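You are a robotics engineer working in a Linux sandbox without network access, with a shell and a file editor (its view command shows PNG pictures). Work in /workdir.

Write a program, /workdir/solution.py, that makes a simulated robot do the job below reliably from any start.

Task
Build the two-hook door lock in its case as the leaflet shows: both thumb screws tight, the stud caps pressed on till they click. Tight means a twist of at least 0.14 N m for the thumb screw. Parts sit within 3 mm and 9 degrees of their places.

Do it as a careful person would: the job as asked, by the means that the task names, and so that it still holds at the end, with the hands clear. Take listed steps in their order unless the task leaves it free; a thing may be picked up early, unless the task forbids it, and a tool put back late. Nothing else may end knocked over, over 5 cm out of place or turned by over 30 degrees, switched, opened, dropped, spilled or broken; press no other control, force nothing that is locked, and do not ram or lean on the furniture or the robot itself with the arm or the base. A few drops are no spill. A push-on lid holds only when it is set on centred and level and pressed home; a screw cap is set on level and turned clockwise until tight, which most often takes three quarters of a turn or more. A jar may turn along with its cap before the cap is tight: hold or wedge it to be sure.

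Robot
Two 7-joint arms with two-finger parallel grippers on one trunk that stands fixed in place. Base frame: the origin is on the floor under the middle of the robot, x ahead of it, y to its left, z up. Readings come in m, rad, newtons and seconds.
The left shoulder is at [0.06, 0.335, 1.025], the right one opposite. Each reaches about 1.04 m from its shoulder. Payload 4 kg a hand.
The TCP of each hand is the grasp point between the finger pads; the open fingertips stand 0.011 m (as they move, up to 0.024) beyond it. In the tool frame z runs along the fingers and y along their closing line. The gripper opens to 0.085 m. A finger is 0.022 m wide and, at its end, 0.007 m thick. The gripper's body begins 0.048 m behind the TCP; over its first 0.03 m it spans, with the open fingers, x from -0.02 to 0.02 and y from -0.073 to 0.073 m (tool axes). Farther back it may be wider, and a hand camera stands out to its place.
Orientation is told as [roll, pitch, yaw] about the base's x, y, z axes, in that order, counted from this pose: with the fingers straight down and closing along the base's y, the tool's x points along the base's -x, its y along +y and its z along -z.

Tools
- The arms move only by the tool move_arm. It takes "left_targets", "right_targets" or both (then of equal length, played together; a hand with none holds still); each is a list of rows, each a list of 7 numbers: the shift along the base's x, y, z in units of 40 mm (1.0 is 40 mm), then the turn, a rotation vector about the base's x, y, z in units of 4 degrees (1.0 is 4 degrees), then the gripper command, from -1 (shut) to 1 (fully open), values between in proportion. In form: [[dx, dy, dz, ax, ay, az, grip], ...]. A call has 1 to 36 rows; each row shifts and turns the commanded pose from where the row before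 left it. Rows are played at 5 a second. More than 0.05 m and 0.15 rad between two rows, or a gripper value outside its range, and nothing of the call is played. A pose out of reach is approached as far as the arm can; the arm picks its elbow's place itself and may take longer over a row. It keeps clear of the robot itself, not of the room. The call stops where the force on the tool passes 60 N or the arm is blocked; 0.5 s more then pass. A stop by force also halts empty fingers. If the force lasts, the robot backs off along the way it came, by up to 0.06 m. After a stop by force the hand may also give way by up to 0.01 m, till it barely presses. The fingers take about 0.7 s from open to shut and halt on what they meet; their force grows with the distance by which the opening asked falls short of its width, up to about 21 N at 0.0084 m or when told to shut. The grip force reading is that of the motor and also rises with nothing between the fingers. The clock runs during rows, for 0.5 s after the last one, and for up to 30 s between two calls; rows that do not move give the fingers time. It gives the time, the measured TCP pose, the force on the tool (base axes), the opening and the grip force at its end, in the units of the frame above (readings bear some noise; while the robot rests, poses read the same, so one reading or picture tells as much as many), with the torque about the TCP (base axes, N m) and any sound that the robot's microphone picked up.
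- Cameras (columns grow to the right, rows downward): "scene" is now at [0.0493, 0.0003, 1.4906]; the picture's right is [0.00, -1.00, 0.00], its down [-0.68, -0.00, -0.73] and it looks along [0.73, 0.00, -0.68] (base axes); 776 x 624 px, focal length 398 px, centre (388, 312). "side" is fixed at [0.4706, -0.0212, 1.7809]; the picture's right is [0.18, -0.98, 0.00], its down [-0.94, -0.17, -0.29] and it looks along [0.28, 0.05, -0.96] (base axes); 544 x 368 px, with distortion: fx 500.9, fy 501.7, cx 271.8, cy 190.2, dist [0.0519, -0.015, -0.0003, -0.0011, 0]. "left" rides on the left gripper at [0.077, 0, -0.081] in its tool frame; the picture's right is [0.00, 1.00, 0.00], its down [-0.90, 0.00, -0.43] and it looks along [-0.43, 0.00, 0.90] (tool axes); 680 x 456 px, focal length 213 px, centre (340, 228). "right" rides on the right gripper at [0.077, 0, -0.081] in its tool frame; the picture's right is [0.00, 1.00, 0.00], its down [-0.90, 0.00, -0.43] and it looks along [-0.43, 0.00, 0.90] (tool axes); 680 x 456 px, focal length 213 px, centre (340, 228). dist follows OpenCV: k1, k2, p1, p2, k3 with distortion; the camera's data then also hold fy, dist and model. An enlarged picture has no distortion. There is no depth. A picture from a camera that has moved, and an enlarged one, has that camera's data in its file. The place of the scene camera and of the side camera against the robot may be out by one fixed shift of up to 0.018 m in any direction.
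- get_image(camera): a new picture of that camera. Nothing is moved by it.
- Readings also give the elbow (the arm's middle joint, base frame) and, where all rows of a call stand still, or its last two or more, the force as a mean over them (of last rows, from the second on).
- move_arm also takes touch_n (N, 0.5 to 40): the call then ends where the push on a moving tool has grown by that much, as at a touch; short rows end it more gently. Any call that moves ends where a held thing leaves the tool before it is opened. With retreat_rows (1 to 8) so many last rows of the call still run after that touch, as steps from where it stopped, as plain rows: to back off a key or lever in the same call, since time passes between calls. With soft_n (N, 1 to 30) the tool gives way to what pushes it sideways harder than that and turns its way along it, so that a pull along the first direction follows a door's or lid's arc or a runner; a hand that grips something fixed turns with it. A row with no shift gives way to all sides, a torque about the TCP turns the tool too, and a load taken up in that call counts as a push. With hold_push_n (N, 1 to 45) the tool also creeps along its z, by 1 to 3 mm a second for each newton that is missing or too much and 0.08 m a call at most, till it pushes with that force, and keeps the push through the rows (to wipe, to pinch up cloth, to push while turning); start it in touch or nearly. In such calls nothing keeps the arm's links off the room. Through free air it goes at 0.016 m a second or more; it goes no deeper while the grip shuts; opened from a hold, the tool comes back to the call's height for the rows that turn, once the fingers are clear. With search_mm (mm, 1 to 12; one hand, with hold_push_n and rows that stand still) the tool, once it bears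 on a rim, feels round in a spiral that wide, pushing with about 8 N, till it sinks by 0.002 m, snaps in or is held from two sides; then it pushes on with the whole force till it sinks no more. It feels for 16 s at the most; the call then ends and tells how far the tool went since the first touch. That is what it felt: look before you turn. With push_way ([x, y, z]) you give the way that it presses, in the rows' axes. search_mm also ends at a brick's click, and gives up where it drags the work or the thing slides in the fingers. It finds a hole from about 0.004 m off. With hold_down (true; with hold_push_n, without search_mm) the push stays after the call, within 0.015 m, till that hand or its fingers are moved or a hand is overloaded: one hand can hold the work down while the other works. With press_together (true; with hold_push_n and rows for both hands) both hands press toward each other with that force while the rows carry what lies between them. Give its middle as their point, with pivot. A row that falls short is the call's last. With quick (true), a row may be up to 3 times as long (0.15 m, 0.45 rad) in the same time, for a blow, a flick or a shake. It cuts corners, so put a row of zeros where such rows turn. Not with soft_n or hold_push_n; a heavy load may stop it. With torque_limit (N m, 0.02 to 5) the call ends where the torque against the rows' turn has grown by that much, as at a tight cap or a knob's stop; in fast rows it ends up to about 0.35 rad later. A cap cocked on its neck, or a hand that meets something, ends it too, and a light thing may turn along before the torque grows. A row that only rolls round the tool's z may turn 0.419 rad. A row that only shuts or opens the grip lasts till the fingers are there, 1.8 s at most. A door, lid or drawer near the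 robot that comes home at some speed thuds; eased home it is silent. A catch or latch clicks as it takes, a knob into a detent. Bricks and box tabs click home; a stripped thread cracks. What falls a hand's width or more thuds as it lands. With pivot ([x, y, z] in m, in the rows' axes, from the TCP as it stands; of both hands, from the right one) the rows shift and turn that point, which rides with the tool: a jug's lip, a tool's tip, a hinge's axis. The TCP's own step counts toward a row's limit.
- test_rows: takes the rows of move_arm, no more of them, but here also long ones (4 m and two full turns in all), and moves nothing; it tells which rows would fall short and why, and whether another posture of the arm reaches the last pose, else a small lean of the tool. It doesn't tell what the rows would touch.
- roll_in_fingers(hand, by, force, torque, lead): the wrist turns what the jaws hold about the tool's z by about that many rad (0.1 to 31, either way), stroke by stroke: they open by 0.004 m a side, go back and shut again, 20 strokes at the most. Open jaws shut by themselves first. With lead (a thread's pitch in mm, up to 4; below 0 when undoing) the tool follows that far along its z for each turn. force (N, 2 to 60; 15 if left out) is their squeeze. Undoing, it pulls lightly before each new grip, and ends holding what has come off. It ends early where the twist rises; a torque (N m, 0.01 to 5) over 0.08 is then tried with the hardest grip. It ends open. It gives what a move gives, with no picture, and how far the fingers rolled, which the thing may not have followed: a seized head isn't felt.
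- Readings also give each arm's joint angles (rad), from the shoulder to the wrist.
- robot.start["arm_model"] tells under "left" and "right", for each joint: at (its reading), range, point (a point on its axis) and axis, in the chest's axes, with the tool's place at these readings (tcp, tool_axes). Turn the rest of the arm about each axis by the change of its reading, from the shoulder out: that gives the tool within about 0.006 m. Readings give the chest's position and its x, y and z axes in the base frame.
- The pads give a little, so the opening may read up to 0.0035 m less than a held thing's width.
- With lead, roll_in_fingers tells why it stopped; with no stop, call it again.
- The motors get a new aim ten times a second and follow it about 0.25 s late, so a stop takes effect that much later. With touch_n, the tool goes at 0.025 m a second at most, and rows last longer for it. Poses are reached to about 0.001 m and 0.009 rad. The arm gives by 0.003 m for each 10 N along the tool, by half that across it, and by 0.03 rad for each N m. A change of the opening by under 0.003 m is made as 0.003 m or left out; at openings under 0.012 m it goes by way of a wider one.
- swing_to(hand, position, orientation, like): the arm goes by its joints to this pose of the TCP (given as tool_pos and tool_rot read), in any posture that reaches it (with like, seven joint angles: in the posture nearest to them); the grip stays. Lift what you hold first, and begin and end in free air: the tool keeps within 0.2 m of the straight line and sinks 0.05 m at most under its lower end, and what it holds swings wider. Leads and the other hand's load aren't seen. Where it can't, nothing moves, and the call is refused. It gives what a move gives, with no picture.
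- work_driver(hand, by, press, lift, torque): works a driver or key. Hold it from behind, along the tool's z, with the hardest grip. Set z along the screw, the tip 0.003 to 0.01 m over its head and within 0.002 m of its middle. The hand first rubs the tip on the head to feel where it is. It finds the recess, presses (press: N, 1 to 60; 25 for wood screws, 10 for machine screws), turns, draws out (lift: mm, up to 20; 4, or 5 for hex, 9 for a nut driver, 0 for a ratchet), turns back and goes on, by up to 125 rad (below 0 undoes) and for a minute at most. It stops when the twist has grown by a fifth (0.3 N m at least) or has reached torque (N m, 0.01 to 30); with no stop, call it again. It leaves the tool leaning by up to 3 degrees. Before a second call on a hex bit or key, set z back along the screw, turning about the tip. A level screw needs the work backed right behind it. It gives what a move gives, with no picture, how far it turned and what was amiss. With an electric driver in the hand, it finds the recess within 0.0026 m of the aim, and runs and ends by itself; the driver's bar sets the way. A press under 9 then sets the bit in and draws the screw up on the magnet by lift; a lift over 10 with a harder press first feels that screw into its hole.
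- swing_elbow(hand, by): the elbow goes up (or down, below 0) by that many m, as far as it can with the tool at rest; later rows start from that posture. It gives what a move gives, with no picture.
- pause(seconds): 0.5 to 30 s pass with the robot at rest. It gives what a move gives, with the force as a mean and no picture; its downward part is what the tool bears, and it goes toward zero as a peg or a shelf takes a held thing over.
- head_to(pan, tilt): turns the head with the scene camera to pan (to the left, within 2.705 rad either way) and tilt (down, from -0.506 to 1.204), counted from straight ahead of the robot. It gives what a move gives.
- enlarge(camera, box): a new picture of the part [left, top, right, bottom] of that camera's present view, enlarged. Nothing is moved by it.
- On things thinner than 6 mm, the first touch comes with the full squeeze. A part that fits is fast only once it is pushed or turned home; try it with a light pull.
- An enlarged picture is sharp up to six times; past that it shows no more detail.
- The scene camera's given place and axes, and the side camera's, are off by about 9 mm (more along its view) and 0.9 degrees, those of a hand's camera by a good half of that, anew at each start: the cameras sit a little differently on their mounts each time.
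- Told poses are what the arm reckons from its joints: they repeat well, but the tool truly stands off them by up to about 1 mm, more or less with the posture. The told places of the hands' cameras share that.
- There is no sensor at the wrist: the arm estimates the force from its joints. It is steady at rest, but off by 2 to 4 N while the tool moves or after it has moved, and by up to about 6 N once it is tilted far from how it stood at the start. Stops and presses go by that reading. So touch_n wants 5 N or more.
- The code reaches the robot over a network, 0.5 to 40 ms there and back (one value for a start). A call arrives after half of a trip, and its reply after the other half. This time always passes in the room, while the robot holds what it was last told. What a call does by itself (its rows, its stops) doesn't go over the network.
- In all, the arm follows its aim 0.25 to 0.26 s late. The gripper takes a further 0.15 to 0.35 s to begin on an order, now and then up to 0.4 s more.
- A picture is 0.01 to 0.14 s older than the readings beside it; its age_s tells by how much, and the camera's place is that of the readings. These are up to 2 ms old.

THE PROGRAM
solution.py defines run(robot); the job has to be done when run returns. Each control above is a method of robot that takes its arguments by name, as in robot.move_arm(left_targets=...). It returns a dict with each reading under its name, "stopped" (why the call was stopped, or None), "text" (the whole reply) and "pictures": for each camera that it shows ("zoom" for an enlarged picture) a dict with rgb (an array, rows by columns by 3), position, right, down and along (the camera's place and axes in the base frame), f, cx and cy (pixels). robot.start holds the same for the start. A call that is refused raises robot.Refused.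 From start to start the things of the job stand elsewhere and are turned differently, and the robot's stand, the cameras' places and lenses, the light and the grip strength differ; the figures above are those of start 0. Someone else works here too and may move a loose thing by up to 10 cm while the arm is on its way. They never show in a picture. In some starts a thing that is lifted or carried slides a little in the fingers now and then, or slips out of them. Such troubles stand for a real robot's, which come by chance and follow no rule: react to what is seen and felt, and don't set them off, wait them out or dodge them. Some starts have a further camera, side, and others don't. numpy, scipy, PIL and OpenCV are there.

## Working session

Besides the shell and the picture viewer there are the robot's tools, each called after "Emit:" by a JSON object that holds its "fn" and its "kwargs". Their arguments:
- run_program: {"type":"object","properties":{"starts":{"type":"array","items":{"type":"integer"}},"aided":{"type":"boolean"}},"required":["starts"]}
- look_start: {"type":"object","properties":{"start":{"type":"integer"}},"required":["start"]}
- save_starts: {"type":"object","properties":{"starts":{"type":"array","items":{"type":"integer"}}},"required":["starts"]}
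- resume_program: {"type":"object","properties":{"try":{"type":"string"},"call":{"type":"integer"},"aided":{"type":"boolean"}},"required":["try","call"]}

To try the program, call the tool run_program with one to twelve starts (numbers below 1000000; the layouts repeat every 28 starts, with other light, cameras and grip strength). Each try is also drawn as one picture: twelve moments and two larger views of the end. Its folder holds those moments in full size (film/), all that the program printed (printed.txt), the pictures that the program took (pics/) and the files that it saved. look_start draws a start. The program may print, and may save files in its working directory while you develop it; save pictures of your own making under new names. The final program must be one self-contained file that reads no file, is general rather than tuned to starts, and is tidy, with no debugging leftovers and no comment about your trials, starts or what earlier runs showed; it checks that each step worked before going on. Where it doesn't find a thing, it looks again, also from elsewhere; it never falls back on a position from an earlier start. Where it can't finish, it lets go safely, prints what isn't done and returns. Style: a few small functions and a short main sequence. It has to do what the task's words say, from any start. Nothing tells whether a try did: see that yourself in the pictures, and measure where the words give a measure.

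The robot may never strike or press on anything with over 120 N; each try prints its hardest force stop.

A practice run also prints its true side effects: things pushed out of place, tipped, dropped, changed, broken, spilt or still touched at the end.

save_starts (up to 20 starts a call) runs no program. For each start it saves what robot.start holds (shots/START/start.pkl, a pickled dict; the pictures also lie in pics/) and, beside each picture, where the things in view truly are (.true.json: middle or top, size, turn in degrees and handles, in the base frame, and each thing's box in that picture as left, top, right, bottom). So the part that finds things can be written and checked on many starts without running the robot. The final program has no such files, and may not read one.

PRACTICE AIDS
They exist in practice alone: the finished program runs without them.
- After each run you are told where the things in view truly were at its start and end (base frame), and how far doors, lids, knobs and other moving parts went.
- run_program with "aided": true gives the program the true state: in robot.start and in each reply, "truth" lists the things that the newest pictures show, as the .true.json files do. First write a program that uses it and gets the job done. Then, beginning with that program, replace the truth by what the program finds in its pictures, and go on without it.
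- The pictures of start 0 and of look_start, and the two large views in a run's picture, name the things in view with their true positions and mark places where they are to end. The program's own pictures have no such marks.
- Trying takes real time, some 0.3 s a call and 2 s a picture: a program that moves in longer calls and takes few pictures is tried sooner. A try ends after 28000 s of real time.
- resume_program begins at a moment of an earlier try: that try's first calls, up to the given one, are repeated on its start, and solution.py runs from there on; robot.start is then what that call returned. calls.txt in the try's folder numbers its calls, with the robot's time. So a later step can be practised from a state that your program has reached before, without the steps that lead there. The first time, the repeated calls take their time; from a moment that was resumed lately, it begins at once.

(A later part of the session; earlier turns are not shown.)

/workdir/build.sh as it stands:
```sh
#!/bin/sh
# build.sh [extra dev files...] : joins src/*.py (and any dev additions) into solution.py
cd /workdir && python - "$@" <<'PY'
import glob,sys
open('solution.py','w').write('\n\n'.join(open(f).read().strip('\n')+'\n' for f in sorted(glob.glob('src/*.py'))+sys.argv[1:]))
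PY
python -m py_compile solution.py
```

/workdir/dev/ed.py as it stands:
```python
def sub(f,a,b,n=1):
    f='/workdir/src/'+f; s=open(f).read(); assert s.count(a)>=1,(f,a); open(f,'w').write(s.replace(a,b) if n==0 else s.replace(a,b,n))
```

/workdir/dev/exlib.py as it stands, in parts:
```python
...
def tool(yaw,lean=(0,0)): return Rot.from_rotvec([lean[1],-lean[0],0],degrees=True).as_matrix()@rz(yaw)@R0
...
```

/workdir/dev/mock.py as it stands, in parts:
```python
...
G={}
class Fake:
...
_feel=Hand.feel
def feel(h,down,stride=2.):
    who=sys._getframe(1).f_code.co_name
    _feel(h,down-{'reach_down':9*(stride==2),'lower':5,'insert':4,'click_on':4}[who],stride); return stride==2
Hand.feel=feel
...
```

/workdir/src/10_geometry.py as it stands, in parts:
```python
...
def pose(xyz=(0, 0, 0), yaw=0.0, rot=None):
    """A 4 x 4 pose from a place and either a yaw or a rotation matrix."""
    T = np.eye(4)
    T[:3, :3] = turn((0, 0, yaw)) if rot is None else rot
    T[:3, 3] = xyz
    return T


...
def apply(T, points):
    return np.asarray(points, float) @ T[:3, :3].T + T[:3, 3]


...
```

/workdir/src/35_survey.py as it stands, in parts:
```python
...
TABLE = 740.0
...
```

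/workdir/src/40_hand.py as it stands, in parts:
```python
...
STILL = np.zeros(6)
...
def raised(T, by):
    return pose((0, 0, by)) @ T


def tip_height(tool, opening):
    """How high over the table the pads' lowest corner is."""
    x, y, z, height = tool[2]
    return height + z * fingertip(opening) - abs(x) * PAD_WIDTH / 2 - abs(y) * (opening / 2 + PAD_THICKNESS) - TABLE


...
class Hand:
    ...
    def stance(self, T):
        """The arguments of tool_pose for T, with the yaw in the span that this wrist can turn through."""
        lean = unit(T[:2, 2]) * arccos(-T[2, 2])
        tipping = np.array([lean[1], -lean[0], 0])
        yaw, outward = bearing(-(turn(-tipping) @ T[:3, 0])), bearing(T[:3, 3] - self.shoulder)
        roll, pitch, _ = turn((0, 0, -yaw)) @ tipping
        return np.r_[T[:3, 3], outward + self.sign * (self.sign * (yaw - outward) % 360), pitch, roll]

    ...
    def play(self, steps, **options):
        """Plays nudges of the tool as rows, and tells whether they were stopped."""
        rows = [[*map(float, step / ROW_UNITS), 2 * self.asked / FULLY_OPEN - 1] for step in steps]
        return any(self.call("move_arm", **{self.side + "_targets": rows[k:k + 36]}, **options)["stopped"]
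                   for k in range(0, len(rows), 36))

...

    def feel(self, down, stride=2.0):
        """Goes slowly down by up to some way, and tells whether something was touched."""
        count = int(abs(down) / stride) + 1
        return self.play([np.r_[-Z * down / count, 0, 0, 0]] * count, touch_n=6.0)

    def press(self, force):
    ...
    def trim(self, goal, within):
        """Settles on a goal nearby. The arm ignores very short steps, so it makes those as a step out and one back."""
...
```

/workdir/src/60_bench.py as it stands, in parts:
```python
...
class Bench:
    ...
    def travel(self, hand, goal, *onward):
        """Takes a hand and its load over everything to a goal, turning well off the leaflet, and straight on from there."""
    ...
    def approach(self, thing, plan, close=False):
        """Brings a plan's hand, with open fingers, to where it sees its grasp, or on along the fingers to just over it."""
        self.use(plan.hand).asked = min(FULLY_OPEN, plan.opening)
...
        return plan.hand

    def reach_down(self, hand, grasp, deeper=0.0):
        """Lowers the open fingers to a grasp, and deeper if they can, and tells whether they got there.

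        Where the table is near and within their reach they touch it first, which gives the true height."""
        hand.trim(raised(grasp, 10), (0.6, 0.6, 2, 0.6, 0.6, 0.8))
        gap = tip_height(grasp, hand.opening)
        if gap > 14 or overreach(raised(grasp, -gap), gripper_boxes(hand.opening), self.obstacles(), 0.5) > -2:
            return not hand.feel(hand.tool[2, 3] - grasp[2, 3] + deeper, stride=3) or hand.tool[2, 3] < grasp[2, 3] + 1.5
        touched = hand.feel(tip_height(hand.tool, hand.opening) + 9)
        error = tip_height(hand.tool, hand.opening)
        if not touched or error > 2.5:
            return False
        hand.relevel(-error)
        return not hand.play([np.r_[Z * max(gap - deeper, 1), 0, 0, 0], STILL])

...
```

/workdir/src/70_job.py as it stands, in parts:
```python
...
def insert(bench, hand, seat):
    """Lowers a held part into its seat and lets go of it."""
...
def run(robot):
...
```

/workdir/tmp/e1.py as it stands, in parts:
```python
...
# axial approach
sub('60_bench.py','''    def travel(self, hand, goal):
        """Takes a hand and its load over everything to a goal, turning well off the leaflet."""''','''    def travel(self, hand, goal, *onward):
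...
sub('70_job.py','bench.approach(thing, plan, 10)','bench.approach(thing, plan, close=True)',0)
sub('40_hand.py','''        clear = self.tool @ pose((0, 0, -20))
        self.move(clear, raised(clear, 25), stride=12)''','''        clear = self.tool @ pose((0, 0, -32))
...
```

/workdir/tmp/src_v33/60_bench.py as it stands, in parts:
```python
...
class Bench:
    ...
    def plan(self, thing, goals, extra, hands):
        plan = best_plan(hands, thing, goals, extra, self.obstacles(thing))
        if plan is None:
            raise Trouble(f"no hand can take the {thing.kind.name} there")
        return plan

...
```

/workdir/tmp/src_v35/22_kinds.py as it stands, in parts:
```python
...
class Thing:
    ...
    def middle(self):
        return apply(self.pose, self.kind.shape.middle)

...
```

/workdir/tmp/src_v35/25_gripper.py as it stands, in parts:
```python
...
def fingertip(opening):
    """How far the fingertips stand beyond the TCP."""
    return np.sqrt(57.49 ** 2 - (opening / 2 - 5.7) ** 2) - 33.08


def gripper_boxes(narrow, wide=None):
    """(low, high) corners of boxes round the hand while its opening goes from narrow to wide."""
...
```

```bash
cd /workdir && cat > tmp/m3.py <<'EOF'
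import sys; sys.path.insert(0,'/workdir/dev')
import mock; from mock import *
import traceback
def check(s,side):
    b=G['bench']; T=s.T[side]
    if not b.table or T[2,3]>TABLE+330: return
    for t in b.things:
        if norm(t.middle[:2]-T[:2,3])>300: continue
        q=apply(inv(T),t.skin)
        for i,(lo,hi) in enumerate(gripper_boxes(s.o[side])):
            d=np.minimum(q-lo,hi-q).min(1).max()
            if d>.3:
                st=[f.name for f in traceback.extract_stack() if f.name not in('<module>','run','persist','call','play','<genexpr>','move_arm','check')]
                print(G['out'][-1],'hit',t.kind.name,i,f'{d:.1f}','open',s.o[side],st[-4:],b.hands[side=='right'].stance(T).round(),apply(inv(t.pose),apply(T,(0,0,fingertip(s.o[side])))).round(1))
Fake.check=check
for k in map(int,sys.argv[1:]):
    G.update(k=k,out=['']); r=Fake(); run(r); print(' '.join(G['out']))
EOF
python tmp/m3.py 15 | cut -c1-600
```

```text
hub:l34.8/0/3 hit case 3 0.6 open 34.8 ['fit_part', 'insert', 'feel', 'feel'] [611. -10. 771. 290.   0.   0.] [0.  0.6 7.4]
hook:l22/0/2 hit plunger 4 1.2 open 22 ['fit_part', 'insert', 'feel', 'feel'] [585.  43. 771.  20.   0.   0.] [-29.   15.    3.4]
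hook:l22/0/5 hit detent 4 1.6 open 22 ['fit_part', 'insert', 'feel', 'feel'] [620. -68. 773. 200.   0.   0.] [29.  -0.5  5.4]
cove:l58/0/2 hit faceplate 3 1.7 open 58 ['fit_part', 'insert', 'feel', 'feel'] [612.  -9. 779. 290.   0.   0.] [-0.  13.  16.3]
cyli:r17/0/2 hit handle 3 2.4 open 19.3 ['pick', 'approach', 'travel', 'move'] [ 785.   19.  780. -180.   30.    0.] [-40.5   9.5  18.5]
cyli:r17/0/2 hit handle 4 2.6 open 19.3 ['pick', 'approach', 'travel', 'move'] [ 785.   19.  780. -180.   30.    0.] [-40.5   9.5  18.5]
hand:r12.3/30/18 hit handle 3 1.4 open 19.3 ['grip', 'reach_down', 'feel', 'feel'] [ 785.   19.  777. -180.   30.    0.] [-40.5   9.5  16. ]
hand:r12.3/30/18 hit handle 4 1.5 open 19.3 ['grip', 'reach_down', 'feel', 'feel'] [ 785.   19.  777. -180.   30.    0.] [-40.5   9.5  16. ]
hand:r12.3/30/18 hit handle 3 0.4 open 19.3 ['grip', 'reach_down', 'feel', 'feel'] [ 785.   19.  775. -180.   30.    0.] [-40.5   9.5  13.5]
hand:r12.3/30/18 hit handle 4 0.4 open 19.3 ['grip', 'reach_down', 'feel', 'feel'] [ 785.   19.  775. -180.   30.    0.] [-40.5   9.5  13.5]
The lock is built.
 case:r62/0/4>TABLE plun:l42/20/8 dete:l16/0/1 guid:l18/0/2 guid:l8/10/6>TABLE guid:l18/0/2 hub:l34.8/0/3 hook:l22/0/2 hook:l22/0/5 bar:l13/-0/2 face:l4/0/1 cove:l58/0/2 scre:r19.8/0/1 scre:r19.8/0/1 back:r48/0/1 spin:r8/10/3 leve:r40.5/20/8>TABLE leve:l19/0/1 cyli:r17/0/2 hand:r12.3/30/18>TABLE hand:l14/0/1 cap:r14/0/1 cap:r14/0/1
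```

```bash
cd /workdir && cat > tmp/e2.py <<'EOF'
import sys; sys.path.insert(0,'/workdir/dev')
from ed import sub
sub('40_hand.py','''    def feel(self, down, stride=2.0):
        """Goes slowly down by up to some way, and tells whether something was touched."""
        count = int(abs(down) / stride) + 1
        return self.play([np.r_[-Z * down / count, 0, 0, 0]] * count, touch_n=6.0)
''','''    def feel(self, down, stride=2.0, first=STILL):
        """Goes slowly down by up to some way, after a first nudge, and tells whether something was touched."""
        legs = [(leg, int(np.ceil(norm(leg) / stride))) for leg in (first, np.r_[-Z * down, 0, 0, 0])]
        return self.play([leg / count for leg, count in legs for _ in range(count)], touch_n=6.0)
''')
sub('40_hand.py','''def tip_height(''','''def short_of(grasp, by):
    """The pose from which the fingers go along their axis to just over a grasp."""
    return raised(grasp, 3) @ pose((0, 0, 3 - by))


def tip_height(''')
sub('60_bench.py','''        over = raised(thing.pose @ plan.tool, 10)
        self.travel(plan.hand, over @ pose((0, 0, -35)), *[over] * close)
''','''        grasp = thing.pose @ plan.tool
        self.travel(plan.hand, raised(short_of(grasp, 38), 7), *[short_of(grasp, 10)] * close)
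''')
sub('60_bench.py','''        hand.trim(raised(grasp, 10), (0.6, 0.6, 2, 0.6, 0.6, 0.8))
        gap = tip_height(grasp, hand.opening)
''','''        hand.trim(short_of(grasp, 10), (0.6, 0.6, 2, 0.6, 0.6, 0.8))
        gap, inward = tip_height(grasp, hand.opening), np.r_[7 * grasp[:3, 2], 0, 0, 0]
        rest = hand.tool[2, 3] + inward[2] - grasp[2, 3]
''')
sub('60_bench.py','''not hand.feel(hand.tool[2, 3] - grasp[2, 3] + deeper, stride=3) or''','''not hand.feel(rest + deeper, 3, inward) or''')
sub('60_bench.py','''hand.feel(tip_height(hand.tool, hand.opening) + 9)''','''hand.feel(rest + gap + 9, 2, inward)''')
sub('../dev/mock.py','''def feel(h,down,stride=2.):''','''def feel(h,down,stride=2.,first=STILL):''')
sub('../dev/mock.py','''[who],stride);''','''[who],stride,first);''')
EOF
python tmp/e2.py; ./build.sh; python tmp/m3.py 15 | cut -c1-200
```

```text
hub:l34.8/0/3 hit case 3 0.6 open 34.8 ['fit_part', 'insert', 'feel', 'feel'] [611. -10. 771. 290.   0.   0.] [0.  0.6 7.4]
hook:l22/0/2 hit plunger 4 1.2 open 22 ['fit_part', 'insert', 'feel', 'feel'] [585.  43. 771.  20.   0.   0.] [-29.   15.    3.4]
hook:l22/0/5 hit detent 4 1.6 open 22 ['fit_part', 'insert', 'feel', 'feel'] [620. -68. 773. 200.   0.   0.] [29.  -0.5  5.4]
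cove:l58/0/2 hit faceplate 3 1.7 open 58 ['fit_part', 'insert', 'feel', 'feel'] [612.  -9. 779. 290.   0.   0.] [-0.  13.  16.3]
The lock is built.
 case:r62/0/4>TABLE plun:l42/20/8 dete:l16/0/1 guid:l18/0/2 guid:l8/10/6>TABLE guid:l18/0/2 hub:l34.8/0/3 hook:l22/0/2 hook:l22/0/5 bar:l13/-0/2 face:l4/0/1 cove:l58/0/2 scre:r19.8/0/1 scre:r19.8/0/1 
```

```bash
cd /workdir && ./build.sh dev/harness.py && python dev/mock.py 25 7 2>&1 | cut -c1-100
```

```text
Traceback (most recent call last):
  File "/workdir/dev/mock.py", line 68, in <module>
    G.update(k=k,out=[]); r=Fake(); t0=time.time(); run(r); b=G['bench']
                                                    ~~~^^^
  File "/workdir/src/70_job.py", line 220, in run
    while steps and persist(bench, *steps[0][1:]):
                    ~~~~~~~^^^^^^^^^^^^^^^^^^^^^^
  File "/workdir/src/70_job.py", line 205, in persist
    step(bench, *arguments)
    ~~~~^^^^^^^^^^^^^^^^^^^
  File "/workdir/src/70_job.py", line 120, in fit_part
    thing, plan = fetch(bench, kind, [place_of(bench, kind, seat) for seat in seats])
                  ~~~~~^^^^^^^^^^^^^^^^^^^^^^^^^^^^^^^^^^^^^^^^^^^^^^^^^^^^^^^^^^^^^^
  File "/workdir/src/70_job.py", line 61, in fetch
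    return thing, bench.pick(thing, goals, [0] * len(goals))
                  ~~~~~~~~~~^^^^^^^^^^^^^^^^^^^^^^^^^^^^^^^^
  File "/workdir/src/60_bench.py", line 287, in pick
    self.pull_out(thing)
    ~~~~~~~~~~~~~^^^^^^^
  File "/workdir/src/60_bench.py", line 313, in pull_out
    hand.move(raised(hand.tool, 36), stride=12)
    ~~~~~~~~~^^^^^^^^^^^^^^^^^^^^^^^^^^^^^^^^^^
  File "/workdir/src/40_hand.py", line 160, in move
    stopped = self.play(stretch)
  File "/workdir/src/40_hand.py", line 151, in play
    return any(self.call("move_arm", **{self.side + "_targets": rows[k:k + 36]}, **options)["stopped
  File "/workdir/src/40_hand.py", line 151, in <genexpr>
    return any(self.call("move_arm", **{self.side + "_targets": rows[k:k + 36]}, **options)["stopped
               ~~~~~~~~~^^^^^^^^^^^^^^^^^^^^^^^^^^^^^^^^^^^^^^^^^^^^^^^^^^^^^^^^^^^^^^^^^^^
  File "/workdir/src/40_hand.py", line 66, in call
    reply = getattr(self.robot, control)(**arguments)
  File "/workdir/dev/mock.py", line 32, in move_arm
    if CHECK and norm(st)>0: s.check(side)
                             ~~~~~~~^^^^^^
  File "/workdir/dev/mock.py", line 24, in check
    sh=h.load.thing.kind.shape; c=np.round((apply(inv(T@h.load.held),p)-sh.corner)/VOXEL).astype(int
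                                                                                                    
  File "/workdir/src/10_geometry.py", line 173, in core
    return ndimage.binary_erosion(self.filled)
                                  ^^^^^^^^^^^
  File "/workdir/src/10_geometry.py", line 163, in filled
    for solid in self.solids:
                 ^^^^^^^^^^^
AttributeError: 'Assembly' object has no attribute 'solids'
```

Emit:
{"fn": "run_program", "kwargs": {"starts": [56,58,59,60,61,67,69,71,74,76,82,83]}}

```text
start 56: the program ran to its end; ended at 1546 s after 658 calls; force stops 0; side effects: none; picture: runs/028_start56/film.png
truly, at the start (base frame, m): lock case middle [0.752, 0.008, 0.754], turned -94.0 degrees; lock hook middle [0.619, 0.213, 0.748], turned -76.0 degrees; guide block middle [0.598, 0.067, 0.748], turned 54.0 degrees; lock hook middle [0.707, 0.395, 0.748], turned 4.0 degrees; guide block middle [0.683, 0.174, 0.748], turned -177.0 degrees; drive hub middle [0.541, 0.234, 0.748], turned 137.0 degrees; strike plunger middle [0.586, 0.359, 0.745], turned 170.0 degrees; detent block middle [0.564, 0.411, 0.747], turned -107.0 degrees; drive bar middle [0.743, 0.239, 0.753], turned -90.0 degrees; faceplate middle [0.612, -0.102, 0.749], turned -92.0 degrees; lock cover middle [0.825, 0.248, 0.764], turned 90.0 degrees; square spindle middle [0.835, -0.305, 0.765], turned -90.0 degrees; backplate middle [0.767, -0.224, 0.744], turned -104.0 degrees; key cylinder middle [0.604, -0.307, 0.751], turned 158.0 degrees; thumb lever middle [0.705, -0.384, 0.748], turned 175.0 degrees; pull handle middle [0.679, -0.191, 0.761], turned 105.0 degrees
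truly, at the end (base frame, m): lock case middle [0.61, 0.051, 0.754], turned -80.0 degrees; lock hook middle [0.584, 0.1, 0.751], turned -80.0 degrees; guide block middle [0.639, 0.023, 0.751], turned -79.0 degrees; lock hook middle [0.605, -0.014, 0.751], turned -79.0 degrees; guide block middle [0.628, 0.086, 0.751], turned 100.0 degrees; drive hub middle [0.611, 0.05, 0.751], turned -80.0 degrees; strike plunger middle [0.586, 0.075, 0.748], turned -80.0 degrees; detent block middle [0.605, 0.02, 0.75], turned -79.0 degrees; drive bar middle [0.623, 0.052, 0.755], turned -80.0 degrees; faceplate middle [0.595, 0.047, 0.752], turned -80.0 degrees; lock cover middle [0.612, 0.051, 0.775], turned -80.0 degrees; square spindle middle [0.605, 0.05, 0.765], turned 10.0 degrees; backplate middle [0.615, 0.052, 0.768], turned -80.0 degrees; key cylinder middle [0.601, 0.083, 0.775], turned 101.0 degrees; thumb lever middle [0.606, 0.04, 0.781], turned -80.0 degrees; pull handle middle [0.627, 0.054, 0.794], turned 100.0 degrees
The lock is built.

start 58: the program ran to its end; ended at 1705 s after 754 calls; force stops 0; side effects: none; picture: runs/028_start58/film.png
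truly, at the start (base frame, m): lock case middle [0.7, -0.15, 0.754], turned -90.0 degrees; lock hook middle [0.631, 0.23, 0.748], turned -171.0 degrees; guide block middle [0.638, -0.017, 0.748], turned -42.0 degrees; lock hook middle [0.629, 0.071, 0.748], turned -172.0 degrees; guide block middle [0.633, -0.227, 0.748], turned 59.0 degrees; drive hub middle [0.607, -0.143, 0.748], turned 50.0 degrees; strike plunger middle [0.542, 0.061, 0.745], turned -98.0 degrees; detent block middle [0.6, -0.09, 0.747], turned 154.0 degrees; drive bar middle [0.698, 0.105, 0.753], turned -101.0 degrees; faceplate middle [0.536, -0.126, 0.749], turned -91.0 degrees; lock cover middle [0.753, 0.201, 0.761], turned -88.0 degrees; square spindle middle [0.785, -0.455, 0.765], turned -90.0 degrees; backplate middle [0.724, -0.392, 0.744], turned -86.0 degrees; key cylinder middle [0.827, -0.531, 0.751], turned -129.0 degrees; thumb lever middle [0.547, -0.327, 0.748], turned 70.0 degrees; pull handle middle [0.595, -0.399, 0.761], turned -85.0 degrees
truly, at the end (base frame, m): lock case middle [0.701, -0.15, 0.754], turned 90.0 degrees; lock hook middle [0.718, -0.088, 0.751], turned 90.0 degrees; guide block middle [0.678, -0.182, 0.751], turned -90.0 degrees; lock hook middle [0.718, -0.203, 0.751], turned 90.0 degrees; guide block middle [0.678, -0.119, 0.751], turned -91.0 degrees; drive hub middle [0.701, -0.15, 0.751], turned 91.0 degrees; strike plunger middle [0.721, -0.179, 0.748], turned 89.0 degrees; detent block middle [0.713, -0.121, 0.75], turned 91.0 degrees; drive bar middle [0.689, -0.15, 0.755], turned -90.0 degrees; faceplate middle [0.717, -0.151, 0.752], turned 90.0 degrees; lock cover middle [0.7, -0.15, 0.775], turned 90.0 degrees; square spindle middle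 [0.707, -0.151, 0.764], turned -179.0 degrees; backplate middle [0.697, -0.15, 0.768], turned 90.0 degrees; key cylinder middle [0.704, -0.182, 0.775], turned -91.0 degrees; thumb lever middle [0.707, -0.14, 0.781], turned 90.0 degrees; pull handle middle [0.684, -0.15, 0.794], turned -90.0 degrees
Trouble: the screw is not as it was.
The lock is built.

start 59: the program ran to its end; ended at 1850 s after 846 calls; force stops 0; side effects: none; picture: runs/028_start59/film.png
truly, at the start (base frame, m): lock case middle [0.718, 0.087, 0.754], turned -83.0 degrees; lock hook middle [0.617, -0.013, 0.748], turned 6.0 degrees; guide block middle [0.563, 0.454, 0.748], turned -103.0 degrees; lock hook middle [0.598, 0.379, 0.748], turned 93.0 degrees; guide block middle [0.609, 0.216, 0.748], turned 11.0 degrees; drive hub middle [0.798, 0.183, 0.748], turned -37.0 degrees; strike plunger middle [0.636, 0.169, 0.745], turned 57.0 degrees; detent block middle [0.523, 0.254, 0.747], turned -108.0 degrees; drive bar middle [0.692, 0.329, 0.753], turned -86.0 degrees; faceplate middle [0.527, 0.063, 0.749], turned -94.0 degrees; lock cover middle [0.84, 0.362, 0.762], turned -32.0 degrees; square spindle middle [0.785, -0.255, 0.765], turned -90.0 degrees; backplate middle [0.693, -0.172, 0.744], turned 79.0 degrees; key cylinder middle [0.578, -0.242, 0.751], turned -153.0 degrees; thumb lever middle [0.609, -0.298, 0.748], turned 78.0 degrees; pull handle middle [0.764, -0.373, 0.761], turned -91.0 degrees
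truly, at the end (base frame, m): lock case middle [0.601, 0.0, 0.754], turned 100.0 degrees; lock hook middle [0.627, -0.05, 0.751], turned 100.0 degrees; guide block middle [0.572, 0.027, 0.751], turned -80.0 degrees; lock hook middle [0.607, 0.064, 0.751], turned 100.0 degrees; guide block middle [0.584, -0.036, 0.751], turned -80.0 degrees; drive hub middle [0.6, -0.001, 0.751], turned 100.0 degrees; strike plunger middle [0.625, -0.025, 0.748], turned 100.0 degrees; detent block middle [0.607, 0.03, 0.75], turned -80.0 degrees; drive bar middle [0.589, -0.003, 0.755], turned 100.0 degrees; faceplate middle [0.617, 0.002, 0.752], turned 100.0 degrees; lock cover middle [0.6, 0.0, 0.775], turned 100.0 degrees; square spindle middle [0.606, 0.001, 0.765], turned -170.0 degrees; backplate middle [0.596, -0.001, 0.768], turned 100.0 degrees; key cylinder middle [0.61, -0.031, 0.775], turned 100.0 degrees; thumb lever middle [0.604, 0.011, 0.781], turned 100.0 degrees; pull handle middle [0.584, -0.003, 0.794], turned 100.0 degrees
Trouble: the hook slipped out of the fingers.
Trouble: the faceplate slipped out of the fingers.
Trouble: the cover slipped out of the fingers.
Trouble: the screw is not as it was.
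The lock is built.

start 60: the program ran to its end; ended at 433 s after 267 calls; force stops 0; side effects: none; picture: runs/028_start60/film.png
truly, at the start (base frame, m): lock case middle [0.7, -0.1, 0.754], turned -90.0 degrees; lock hook middle [0.588, 0.063, 0.748], turned 135.0 degrees; guide block middle [0.517, 0.165, 0.748], turned 35.0 degrees; lock hook middle [0.678, 0.316, 0.748], turned 7.0 degrees; guide block middle [0.62, -0.141, 0.748], turned 143.0 degrees; drive hub middle [0.524, 0.303, 0.748], turned 79.0 degrees; strike plunger middle [0.601, 0.137, 0.745], turned -144.0 degrees; detent block middle [0.766, -0.077, 0.747], turned -89.0 degrees; drive bar middle [0.698, 0.14, 0.753], turned -89.0 degrees; faceplate middle [0.558, -0.154, 0.749], turned 90.0 degrees; lock cover middle [0.775, 0.14, 0.764], turned -89.0 degrees; square spindle middle [0.785, -0.405, 0.765], turned -90.0 degrees; backplate middle [0.695, -0.318, 0.744], turned -96.0 degrees; key cylinder middle [0.845, -0.411, 0.751], turned 9.0 degrees; thumb lever middle [0.689, -0.46, 0.748], turned -144.0 degrees; pull handle middle [0.591, -0.476, 0.761], turned -68.0 degrees
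truly, at the end (base frame, m): lock case middle [0.66, -0.096, 0.771], turned 169.0 degrees; lock hook middle [0.588, 0.23, 0.748], turned 120.0 degrees; guide block middle [0.517, 0.165, 0.748], turned 35.0 degrees; lock hook middle [0.678, 0.316, 0.748], turned 7.0 degrees; guide block middle [0.62, -0.141, 0.748], turned 143.0 degrees; drive hub middle [0.524, 0.303, 0.748], turned 79.0 degrees; strike plunger middle [0.601, 0.137, 0.745], turned -144.0 degrees; detent block middle [0.766, -0.077, 0.747], turned -89.0 degrees; drive bar middle [0.698, 0.14, 0.753], turned -89.0 degrees; faceplate middle [0.558, -0.154, 0.749], turned 90.0 degrees; lock cover middle [0.775, 0.14, 0.764], turned -89.0 degrees; square spindle middle [0.785, -0.405, 0.765], turned -90.0 degrees; backplate middle [0.695, -0.318, 0.744], turned -96.0 degrees; key cylinder middle [0.845, -0.411, 0.751], turned 9.0 degrees; thumb lever middle [0.689, -0.46, 0.748], turned -144.0 degrees; pull handle middle [0.591, -0.476, 0.761], turned -68.0 degrees
Trouble: the case slipped out of the fingers.
EXC 5, in unstack
    self.put_aside(thing)
    ~~~~~~~~~~~~~~^^^^^^^
  File "solution.py", line 1919, in put_aside
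    self.shift(thing, *self.stopovers(thing, self.vacancies(thing.kind)[0]))
                                             ~~~~~~~~~~~~~~~~~~~~~~~~~~^^^
IndexError: list index out of range

start 61: the program ran to its end; ended at 1690 s after 751 calls; force stops 0; side effects: none; picture: runs/028_start61/film.png
truly, at the start (base frame, m): lock case middle [0.717, 0.036, 0.754], turned 41.0 degrees; lock hook middle [0.631, 0.209, 0.748], turned 124.0 degrees; guide block middle [0.882, 0.26, 0.748], turned -117.0 degrees; lock hook middle [0.62, 0.299, 0.748], turned -5.0 degrees; guide block middle [0.65, 0.417, 0.748], turned -162.0 degrees; drive hub middle [0.573, 0.424, 0.748], turned 117.0 degrees; strike plunger middle [0.687, 0.45, 0.745], turned -169.0 degrees; detent block middle [0.748, 0.229, 0.747], turned 178.0 degrees; drive bar middle [0.704, 0.308, 0.753], turned -81.0 degrees; faceplate middle [0.552, 0.032, 0.749], turned -89.0 degrees; lock cover middle [0.766, 0.407, 0.762], turned -97.0 degrees; square spindle middle [0.785, -0.255, 0.765], turned -90.0 degrees; backplate middle [0.597, -0.384, 0.744], turned -91.0 degrees; key cylinder middle [0.728, -0.109, 0.751], turned 45.0 degrees; thumb lever middle [0.507, -0.04, 0.748], turned 87.0 degrees; pull handle middle [0.516, -0.219, 0.761], turned 84.0 degrees
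truly, at the end (base frame, m): lock case middle [0.581, 0.06, 0.754], turned 110.0 degrees; lock hook middle [0.615, 0.016, 0.751], turned 110.0 degrees; guide block middle [0.547, 0.083, 0.751], turned 110.0 degrees; lock hook middle [0.575, 0.125, 0.751], turned 110.0 degrees; guide block middle [0.57, 0.023, 0.751], turned -70.0 degrees; drive hub middle [0.58, 0.06, 0.751], turned 110.0 degrees; strike plunger middle [0.609, 0.04, 0.748], turned 111.0 degrees; detent block middle [0.582, 0.091, 0.75], turned -70.0 degrees; drive bar middle [0.569, 0.055, 0.755], turned 110.0 degrees; faceplate middle [0.596, 0.065, 0.752], turned 110.0 degrees; lock cover middle [0.579, 0.06, 0.775], turned 110.0 degrees; square spindle middle [0.585, 0.062, 0.764], turned 21.0 degrees; backplate middle [0.577, 0.059, 0.768], turned 110.0 degrees; key cylinder middle [0.595, 0.032, 0.775], turned 110.0 degrees; thumb lever middle [0.581, 0.072, 0.781], turned 111.0 degrees; pull handle middle [0.564, 0.055, 0.794], turned 110.0 degrees
Trouble: the faceplate slipped out of the fingers.
Trouble: the backplate slipped out of the fingers.
The lock is built.

start 67: the program ran to its end; ended at 1612 s after 701 calls; force stops 0; side effects: none; picture: runs/028_start67/film.png
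truly, at the start (base frame, m): lock case middle [0.69, -0.009, 0.754], turned 162.0 degrees; lock hook middle [0.616, 0.384, 0.748], turned 20.0 degrees; guide block middle [0.841, 0.348, 0.748], turned 95.0 degrees; lock hook middle [0.517, 0.344, 0.748], turned -146.0 degrees; guide block middle [0.754, 0.435, 0.748], turned -99.0 degrees; drive hub middle [0.693, 0.192, 0.748], turned 85.0 degrees; strike plunger middle [0.72, 0.112, 0.745], turned 21.0 degrees; detent block middle [0.793, 0.126, 0.747], turned -90.0 degrees; drive bar middle [0.698, 0.305, 0.753], turned -90.0 degrees; faceplate middle [0.525, 0.033, 0.749], turned 96.0 degrees; lock cover middle [0.614, 0.474, 0.754], turned 4.0 degrees; square spindle middle [0.785, -0.255, 0.765], turned -90.0 degrees; backplate middle [0.694, -0.175, 0.744], turned -88.0 degrees; key cylinder middle [0.684, -0.289, 0.751], turned -87.0 degrees; thumb lever middle [0.836, -0.2, 0.748], turned 80.0 degrees; pull handle middle [0.657, -0.384, 0.761], turned -53.0 degrees
truly, at the end (base frame, m): lock case middle [0.611, 0.049, 0.754], turned 100.0 degrees; lock hook middle [0.638, 0.0, 0.751], turned 100.0 degrees; guide block middle [0.583, 0.077, 0.751], turned -80.0 degrees; lock hook middle [0.617, 0.114, 0.751], turned 100.0 degrees; guide block middle [0.594, 0.014, 0.751], turned 100.0 degrees; drive hub middle [0.611, 0.049, 0.751], turned 101.0 degrees; strike plunger middle [0.636, 0.025, 0.748], turned 100.0 degrees; detent block middle [0.617, 0.079, 0.75], turned -80.0 degrees; drive bar middle [0.6, 0.047, 0.755], turned 100.0 degrees; faceplate middle [0.627, 0.052, 0.752], turned 100.0 degrees; lock cover middle [0.61, 0.049, 0.775], turned 100.0 degrees; square spindle middle [0.617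, 0.051, 0.764], turned 11.0 degrees; backplate middle [0.607, 0.049, 0.768], turned 100.0 degrees; key cylinder middle [0.621, 0.019, 0.775], turned 101.0 degrees; thumb lever middle [0.616, 0.061, 0.781], turned 101.0 degrees; pull handle middle [0.594, 0.046, 0.794], turned -80.0 degrees
Trouble: the hub is not as it was.
Trouble: the fingers did not close on the cover.
The lock is built.

start 69: the program ran to its end; ended at 1687 s after 789 calls; force stops 0; side effects: none; picture: runs/028_start69/film.png
truly, at the start (base frame, m): lock case middle [0.688, -0.06, 0.754], turned 109.0 degrees; lock hook middle [0.881, 0.208, 0.748], turned -90.0 degrees; guide block middle [0.627, 0.163, 0.748], turned -43.0 degrees; lock hook middle [0.533, 0.375, 0.748], turned 169.0 degrees; guide block middle [0.612, 0.343, 0.748], turned -18.0 degrees; drive hub middle [0.502, 0.103, 0.748], turned -179.0 degrees; strike plunger middle [0.594, 0.251, 0.745], turned -79.0 degrees; detent block middle [0.616, 0.302, 0.747], turned 25.0 degrees; drive bar middle [0.698, 0.205, 0.753], turned -90.0 degrees; faceplate middle [0.569, -0.002, 0.749], turned -95.0 degrees; lock cover middle [0.775, 0.205, 0.764], turned -90.0 degrees; square spindle middle [0.785, -0.355, 0.765], turned -90.0 degrees; backplate middle [0.699, -0.311, 0.744], turned -93.0 degrees; key cylinder middle [0.596, -0.357, 0.751], turned 159.0 degrees; thumb lever middle [0.612, -0.239, 0.748], turned -65.0 degrees; pull handle middle [0.588, -0.477, 0.761], turned -156.0 degrees
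truly, at the end (base frame, m): lock case middle [0.641, -0.01, 0.754], turned 90.0 degrees; lock hook middle [0.659, 0.053, 0.751], turned 90.0 degrees; guide block middle [0.618, 0.022, 0.751], turned 90.0 degrees; lock hook middle [0.658, -0.063, 0.751], turned 89.0 degrees; guide block middle [0.618, -0.042, 0.751], turned 89.0 degrees; drive hub middle [0.64, -0.011, 0.751], turned 89.0 degrees; strike plunger middle [0.66, -0.039, 0.748], turned 90.0 degrees; detent block middle [0.653, 0.018, 0.75], turned 90.0 degrees; drive bar middle [0.63, -0.01, 0.755], turned 90.0 degrees; faceplate middle [0.657, -0.011, 0.752], turned 90.0 degrees; lock cover middle [0.639, -0.011, 0.775], turned 90.0 degrees; square spindle middle [0.647, -0.011, 0.765], turned -91.0 degrees; backplate middle [0.637, -0.011, 0.768], turned 90.0 degrees; key cylinder middle [0.645, -0.043, 0.775], turned 89.0 degrees; thumb lever middle [0.647, 0.0, 0.781], turned 91.0 degrees; pull handle middle [0.624, -0.011, 0.794], turned 90.0 degrees
Trouble: the detent is not as it was.
Trouble: the fingers did not close on the hook.
Trouble: the left hand did not get to where it was sent.
The lock is built.

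start 71: the program ran to its end; ended at 1689 s after 743 calls; force stops 0; side effects: none; picture: runs/028_start71/film.png
truly, at the start (base frame, m): lock case middle [0.682, -0.043, 0.754], turned 91.0 degrees; lock hook middle [0.757, 0.449, 0.748], turned -82.0 degrees; guide block middle [0.602, 0.482, 0.748], turned 89.0 degrees; lock hook middle [0.553, 0.33, 0.748], turned 40.0 degrees; guide block middle [0.642, 0.119, 0.748], turned -147.0 degrees; drive hub middle [0.607, 0.163, 0.748], turned -126.0 degrees; strike plunger middle [0.845, 0.35, 0.745], turned 179.0 degrees; detent block middle [0.573, 0.415, 0.747], turned -4.0 degrees; drive bar middle [0.666, 0.312, 0.753], turned -115.0 degrees; faceplate middle [0.529, 0.037, 0.749], turned -91.0 degrees; lock cover middle [0.736, 0.28, 0.764], turned -115.0 degrees; square spindle middle [0.785, -0.255, 0.765], turned -90.0 degrees; backplate middle [0.695, -0.312, 0.744], turned -3.0 degrees; key cylinder middle [0.626, -0.384, 0.751], turned -16.0 degrees; thumb lever middle [0.777, -0.051, 0.748], turned 102.0 degrees; pull handle middle [0.805, 0.058, 0.761], turned 90.0 degrees
truly, at the end (base frame, m): lock case middle [0.62, -0.021, 0.754], turned -70.0 degrees; lock hook middle [0.625, -0.086, 0.751], turned -70.0 degrees; guide block middle [0.653, -0.044, 0.751], turned -70.0 degrees; lock hook middle [0.586, 0.023, 0.751], turned -70.0 degrees; guide block middle [0.632, 0.017, 0.751], turned -71.0 degrees; drive hub middle [0.621, -0.021, 0.751], turned -70.0 degrees; strike plunger middle [0.592, -0.001, 0.748], turned -70.0 degrees; detent block middle [0.619, -0.051, 0.75], turned -70.0 degrees; drive bar middle [0.632, -0.017, 0.755], turned -70.0 degrees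; faceplate middle [0.605, -0.027, 0.752], turned -70.0 degrees; lock cover middle [0.622, -0.021, 0.775], turned -70.0 degrees; square spindle middle [0.615, -0.023, 0.764], turned 20.0 degrees; backplate middle [0.625, -0.02, 0.768], turned -70.0 degrees; key cylinder middle [0.607, 0.008, 0.775], turned -69.0 degrees; thumb lever middle [0.62, -0.033, 0.781], turned -70.0 degrees; pull handle middle [0.636, -0.015, 0.794], turned 110.0 degrees
Trouble: the fingers did not close on the handle.
The lock is built.

start 74: the program ran to its end; ended at 1693 s after 826 calls; force stops 0; side effects: none; picture: runs/028_start74/film.png
truly, at the start (base frame, m): lock case middle [0.646, -0.066, 0.754], turned -70.0 degrees; lock hook middle [0.633, 0.155, 0.748], turned -177.0 degrees; guide block middle [0.652, 0.084, 0.748], turned -29.0 degrees; lock hook middle [0.532, 0.176, 0.748], turned -175.0 degrees; guide block middle [0.587, 0.116, 0.748], turned 14.0 degrees; drive hub middle [0.527, 0.329, 0.748], turned 125.0 degrees; strike plunger middle [0.6, 0.256, 0.745], turned 13.0 degrees; detent block middle [0.809, 0.119, 0.747], turned -6.0 degrees; drive bar middle [0.686, 0.202, 0.753], turned -90.0 degrees; faceplate middle [0.532, -0.036, 0.749], turned -94.0 degrees; lock cover middle [0.732, 0.351, 0.754], turned 174.0 degrees; square spindle middle [0.785, -0.355, 0.765], turned -90.0 degrees; backplate middle [0.761, -0.462, 0.744], turned 52.0 degrees; key cylinder middle [0.546, -0.309, 0.751], turned 169.0 degrees; thumb lever middle [0.526, -0.396, 0.748], turned -78.0 degrees; pull handle middle [0.65, -0.288, 0.761], turned 62.0 degrees
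truly, at the end (base frame, m): lock case middle [0.609, -0.06, 0.754], turned -90.0 degrees; lock hook middle [0.592, -0.007, 0.751], turned -90.0 degrees; guide block middle [0.633, -0.028, 0.751], turned -90.0 degrees; lock hook middle [0.593, -0.123, 0.751], turned -90.0 degrees; guide block middle [0.633, -0.091, 0.751], turned -90.0 degrees; drive hub middle [0.611, -0.06, 0.751], turned -89.0 degrees; strike plunger middle [0.589, -0.031, 0.748], turned -90.0 degrees; detent block middle [0.598, -0.088, 0.75], turned -90.0 degrees; drive bar middle [0.622, -0.059, 0.755], turned -90.0 degrees; faceplate middle [0.594, -0.06, 0.752], turned -90.0 degrees; lock cover middle [0.611, -0.059, 0.775], turned -90.0 degrees; square spindle middle [0.605, -0.06, 0.764], turned -89.0 degrees; backplate middle [0.614, -0.059, 0.768], turned -90.0 degrees; key cylinder middle [0.607, -0.027, 0.775], turned 93.0 degrees; thumb lever middle [0.606, -0.07, 0.781], turned -89.0 degrees; pull handle middle [0.627, -0.059, 0.794], turned 91.0 degrees
Trouble: the plunger slipped out of the fingers.
Trouble: the plunger slipped out of the fingers.
Trouble: the hub slipped out of the fingers.
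Trouble: the hub slipped out of the fingers.
The lock is built.

start 76: the program ran to its end; ended at 1672 s after 738 calls; force stops 0; side effects: none; picture: runs/028_start76/film.png
truly, at the start (base frame, m): lock case middle [0.724, -0.044, 0.754], turned -103.0 degrees; lock hook middle [0.558, 0.231, 0.748], turned 136.0 degrees; guide block middle [0.533, 0.315, 0.748], turned 32.0 degrees; lock hook middle [0.631, 0.006, 0.748], turned -4.0 degrees; guide block middle [0.686, 0.338, 0.748], turned -174.0 degrees; drive hub middle [0.638, 0.219, 0.748], turned -110.0 degrees; strike plunger middle [0.546, 0.396, 0.745], turned -94.0 degrees; detent block middle [0.66, 0.115, 0.747], turned 84.0 degrees; drive bar middle [0.706, 0.178, 0.753], turned -86.0 degrees; faceplate middle [0.532, 0.046, 0.749], turned -98.0 degrees; lock cover middle [0.767, 0.214, 0.764], turned -85.0 degrees; square spindle middle [0.785, -0.355, 0.765], turned -90.0 degrees; backplate middle [0.687, -0.283, 0.744], turned -80.0 degrees; key cylinder middle [0.808, -0.453, 0.751], turned 71.0 degrees; thumb lever middle [0.683, -0.411, 0.748], turned 135.0 degrees; pull handle middle [0.58, -0.181, 0.761], turned 64.0 degrees
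truly, at the end (base frame, m): lock case middle [0.55, 0.031, 0.754], turned -90.0 degrees; lock hook middle [0.533, -0.033, 0.751], turned -89.0 degrees; guide block middle [0.574, 0.062, 0.751], turned 90.0 degrees; lock hook middle [0.533, 0.084, 0.751], turned -90.0 degrees; guide block middle [0.574, -0.001, 0.751], turned -90.0 degrees; drive hub middle [0.551, 0.03, 0.751], turned -90.0 degrees; strike plunger middle [0.53, 0.059, 0.748], turned -89.0 degrees; detent block middle [0.539, 0.001, 0.75], turned -89.0 degrees; drive bar middle [0.562, 0.03, 0.755], turned -90.0 degrees; faceplate middle [0.534, 0.031, 0.752], turned -90.0 degrees; lock cover middle [0.552, 0.03, 0.775], turned -90.0 degrees; square spindle middle [0.545, 0.031, 0.764], turned -90.0 degrees; backplate middle [0.555, 0.031, 0.768], turned -90.0 degrees; key cylinder middle [0.547, 0.063, 0.775], turned 90.0 degrees; thumb lever middle [0.546, 0.02, 0.781], turned -90.0 degrees; pull handle middle [0.568, 0.031, 0.794], turned -89.0 degrees
Trouble: the faceplate is not as it was.
Trouble: the fingers did not close on the handle.
The lock is built.

start 82: the program ran to its end; ended at 1857 s after 877 calls; force stops 0; side effects: none; picture: runs/028_start82/film.png
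truly, at the start (base frame, m): lock case middle [0.678, 0.11, 0.754], turned -127.0 degrees; lock hook middle [0.671, 0.452, 0.748], turned -58.0 degrees; guide block middle [0.551, 0.373, 0.748], turned -131.0 degrees; lock hook middle [0.541, 0.482, 0.748], turned -83.0 degrees; guide block middle [0.514, 0.418, 0.748], turned 36.0 degrees; drive hub middle [0.581, 0.278, 0.748], turned -152.0 degrees; strike plunger middle [0.652, 0.335, 0.745], turned 24.0 degrees; detent block middle [0.516, 0.316, 0.747], turned 83.0 degrees; drive bar middle [0.708, 0.309, 0.753], turned -84.0 degrees; faceplate middle [0.531, 0.041, 0.749], turned -94.0 degrees; lock cover middle [0.841, 0.354, 0.763], turned 148.0 degrees; square spindle middle [0.785, -0.255, 0.765], turned -90.0 degrees; backplate middle [0.536, -0.308, 0.744], turned -68.0 degrees; key cylinder middle [0.635, -0.292, 0.751], turned -12.0 degrees; thumb lever middle [0.615, -0.126, 0.748], turned -145.0 degrees; pull handle middle [0.714, -0.161, 0.761], turned -55.0 degrees
truly, at the end (base frame, m): lock case middle [0.6, 0.101, 0.754], turned 80.0 degrees; lock hook middle [0.608, 0.046, 0.751], turned 80.0 degrees; guide block middle [0.583, 0.136, 0.751], turned 80.0 degrees; lock hook middle [0.627, 0.16, 0.751], turned 80.0 degrees; guide block middle [0.572, 0.073, 0.751], turned 80.0 degrees; drive hub middle [0.6, 0.101, 0.751], turned 80.0 degrees; strike plunger middle [0.615, 0.069, 0.748], turned 81.0 degrees; detent block middle [0.616, 0.127, 0.75], turned 80.0 degrees; drive bar middle [0.589, 0.103, 0.755], turned 80.0 degrees; faceplate middle [0.616, 0.098, 0.752], turned 80.0 degrees; lock cover middle [0.598, 0.101, 0.775], turned 80.0 degrees; square spindle middle [0.606,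 0.1, 0.764], turned -9.0 degrees; backplate middle [0.596, 0.101, 0.768], turned 80.0 degrees; thumb lever middle [0.607, 0.111, 0.781], turned 81.0 degrees; pull handle middle [0.583, 0.103, 0.794], turned 80.0 degrees; thumb screw middle [0.599, 0.198, 0.763], turned 132.0 degrees
Trouble: the hook slipped out of the fingers.
Trouble: the backplate slipped out of the fingers.
Trouble: the backplate slipped out of the fingers.
Trouble: the handle slipped out of the fingers.
Trouble: the handle slipped out of the fingers.
The lock is built.

start 83: the program ran to its end; ended at 1582 s after 703 calls; force stops 0; side effects: none; picture: runs/028_start83/film.png
truly, at the start (base frame, m): lock case middle [0.703, -0.025, 0.754], turned -83.0 degrees; lock hook middle [0.604, 0.012, 0.748], turned 12.0 degrees; guide block middle [0.529, 0.312, 0.748], turned 136.0 degrees; lock hook middle [0.53, 0.392, 0.748], turned -169.0 degrees; guide block middle [0.629, 0.365, 0.748], turned 115.0 degrees; drive hub middle [0.676, 0.14, 0.748], turned -97.0 degrees; strike plunger middle [0.618, 0.107, 0.745], turned -147.0 degrees; detent block middle [0.592, 0.202, 0.747], turned 138.0 degrees; drive bar middle [0.694, 0.25, 0.753], turned -76.0 degrees; faceplate middle [0.52, -0.05, 0.749], turned 79.0 degrees; lock cover middle [0.768, 0.268, 0.764], turned -76.0 degrees; square spindle middle [0.785, -0.305, 0.765], turned -90.0 degrees; backplate middle [0.654, -0.239, 0.744], turned -137.0 degrees; key cylinder middle [0.848, -0.256, 0.751], turned -30.0 degrees; thumb lever middle [0.788, -0.043, 0.748], turned 105.0 degrees; pull handle middle [0.577, -0.443, 0.761], turned -105.0 degrees
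truly, at the end (base frame, m): lock case middle [0.611, -0.061, 0.754], turned 80.0 degrees; lock hook middle [0.618, -0.116, 0.751], turned 80.0 degrees; guide block middle [0.583, -0.089, 0.751], turned 80.0 degrees; lock hook middle [0.639, -0.002, 0.751], turned 80.0 degrees; guide block middle [0.594, -0.026, 0.751], turned 80.0 degrees; drive hub middle [0.611, -0.06, 0.751], turned 80.0 degrees; strike plunger middle [0.626, -0.092, 0.748], turned 80.0 degrees; detent block middle [0.626, -0.034, 0.75], turned 79.0 degrees; drive bar middle [0.598, -0.059, 0.755], turned 80.0 degrees; faceplate middle [0.626, -0.063, 0.752], turned 80.0 degrees; lock cover middle [0.609, -0.061, 0.775], turned 80.0 degrees; square spindle middle [0.616, -0.061, 0.765], turned 170.0 degrees; backplate middle [0.606, -0.06, 0.768], turned 80.0 degrees; key cylinder middle [0.609, -0.093, 0.775], turned -100.0 degrees; thumb lever middle [0.618, -0.049, 0.781], turned 80.0 degrees; pull handle middle [0.593, -0.057, 0.794], turned -100.0 degrees
The lock is built.
```

```bash
cd /workdir; ls runs/028_start82 | grep -v "^[of][0-9]" | head -60; for k in 56 58 59 60 61 67 69 71 74 76 82 83; do grep -a END runs/028_start$k/log.txt; done; grep -a -v "fit \|text" runs/028_start60/log.txt | cut -c1-220
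```

```text
calls.txt
ck_0000.pkl
ck_0031.pkl
ck_0055.pkl
ck_0074.pkl
ck_0097.pkl
ck_0121.pkl
ck_0146.pkl
ck_0171.pkl
ck_0196.pkl
ck_0223.pkl
ck_0324.pkl
ck_0349.pkl
ck_0373.pkl
ck_0402.pkl
ck_0434.pkl
ck_0460.pkl
ck_0500.pkl
ck_0624.pkl
ck_0650.pkl
ck_0676.pkl
ck_0704.pkl
ck_0809.pkl
ck_0839.pkl
ck_0873.pkl
film
film.png
log.txt
pics
printed.txt
q036.pkl
s0055.pkl
s0271.pkl
s0552.pkl
s0593.pkl
s0740.pkl
s0786.pkl
solution.py
1546s c658 o107 END real 2845 cpu 43 ['279256']
1705s c754 o111 END real 3120 cpu 245 ['444372']
1850s c846 o115 END real 3302 cpu 101 ['425328']
433s c267 o9 END real 771 cpu 203 ['386880']
1690s c751 o109 END real 2878 cpu 51 ['353952']
1612s c701 o107 END real 2748 cpu 60 ['379376']
1687s c789 o109 END real 2907 cpu 79 ['398512']
1689s c743 o113 END real 2977 cpu 64 ['443052']
1693s c826 o116 END real 2901 cpu 84 ['375504']
1672s c738 o109 END real 2924 cpu 59 ['382092']
1856s c877 o117 END real 3350 cpu 92 ['410380']
1582s c703 o108 END real 2846 cpu 57 ['422768']
0s c0 o0 STEP 1 get_ready
7s c1 o0    tuck left [ 203.  406. 1413.]
17s c3 o0    tuck right [ 205. -404. 1413.]
18s c5 o0    tuck left [ 227.  398. 1405.]
20s c7 o0    tuck left [ 253.  387. 1394.]
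25s c16 o0    gauge 0.82
36s c20 o0    tuck right [ 231. -399. 1403.]
38s c22 o0    tuck right [ 256. -387. 1393.]
43s c31 o0    gauge 0.84
43s c31 o0 STEP 2 survey
65s c55 o0 SURVEY wanted 22 found 22
65s c55 o0 STEP 3 set_up_case
65s c55 o0 PICK hook [582.4  50.9 740. ] [  0.    0.  135.1]
87s c58 o0    tuck left [ 275.  399. 1380.]
99s c67 o1    reach True level 0.0->-0.3 gap 1.0 off [-0.1 -0.5  0.2 -0.2  0.  -0.2]
101s c68 o1    shut 22.1
102s c69 o1   picked left 22 open 22.1 cost 5.8 stance [583.  51. 801. 225.  -0.   0.] goal [580. 220. 740.] [  0.   0. 120.]
102s c69 o1   SETDOWN hook [580. 220. 740.] [  0.   0. 120.]
110s c73 o2    lowered [-0.  -0.2 -0. ]
114s c75 o2 PICK case [ 700.1 -100.1  740. ] [  0.   0. -90.]
137s c87 o3    reach True level 0.0->0.0 gap 2.5 off [ 0.3  0.  -0.8 -0.1 -0.1  0.3]
139s c88 o3    shut 61.9
140s c89 o3   picked right 62 open 61.9 cost 4.2 stance [700. -99. 795. -90.   0.   0.] goal [640. -20. 740.] [  0.   0. 120.]
140s c89 o3   SETDOWN case [640. -20. 740.] [  0.   0. 120.]
147s c91 o3 TROUBLE the case slipped out of the fingers
173s c119 o3 SURVEY wanted ['case', 'detent', 'faceplate'] found []
191s c134 o4 SEARCH case [661. -98.] gain 8.4 (array([660.9, -94.5, 764.1]), array([ 0.01, -0.21,  0.98]), 169) 29s
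247s c164 o4 SURVEY wanted ['case', 'detent', 'faceplate'] found [('detent', '[766.7 -81.9 748. ] [-63.9  72.6  63.9]')]
305s c195 o6 SEARCH case [605.  41.] gain -29.9 (array([521.7, -44.5, 757.8]), array([0.03, 0.06, 1.  ]), 156) 30s
350s c215 o7 SEARCH case [675. -81.] gain 37.6 (array([661.1, -95.3, 772. ]), array([ 0.09, -0.22,  0.97]), 169) 32s
396s c237 o7 SURVEY wanted ['detent', 'faceplate'] found [('detent', '[767.  -78.1 740. ] [ 0.   0.  89.5]'), ('faceplate', '[ 552.5 -155.1  740. ] [ 0.   0.  90.1]')]
405s c252 o8 SEARCH detent [767. -78.] gain 11.1 (array([767.3, -76.5, 748.2]), array([0.03, 0.02, 1.  ]), 91) 22s
433s c267 o9 SEARCH faceplate [ 558. -155.] gain 5.8 (array([ 560.2, -154.7,  747.8]), array([ 0.  , -0.15,  0.99]), 90) 35s
433s c267 o9 Traceback (most recent call last):
  File "solution.py", line 2291, in run
    try: _run(_Robot(robot))
         ~~~~^^^^^^^^^^^^^^^
  File "solution.py", line 2169, in run
    while steps and persist(bench, *steps[0][1:]):
                    ~~~~~~~^^^^^^^^^^^^^^^^^^^^^^
  File "solution.py", line 2284, in persist
    return _persist(bench,step,*a)
  File "solution.py", line 2153, in persist
    bench.unstack()
    ~~~~~~~~~~~~~^^
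  File "solution.py", line 1935, in unstack
    self.put_aside(thing)
    ~~~~~~~~~~~~~~^^^^^^^
  File "solution.py", line 1919, in put_aside
    self.shift(thing, *self.stopovers(thing, self.vacancies(thing.kind)[0]))
                                             ~~~~~~~~~~~~~~~~~~~~~~~~~~^^^
IndexError: list index out of range

433s c267 o9 END real 771 cpu 203 ['386880']
```

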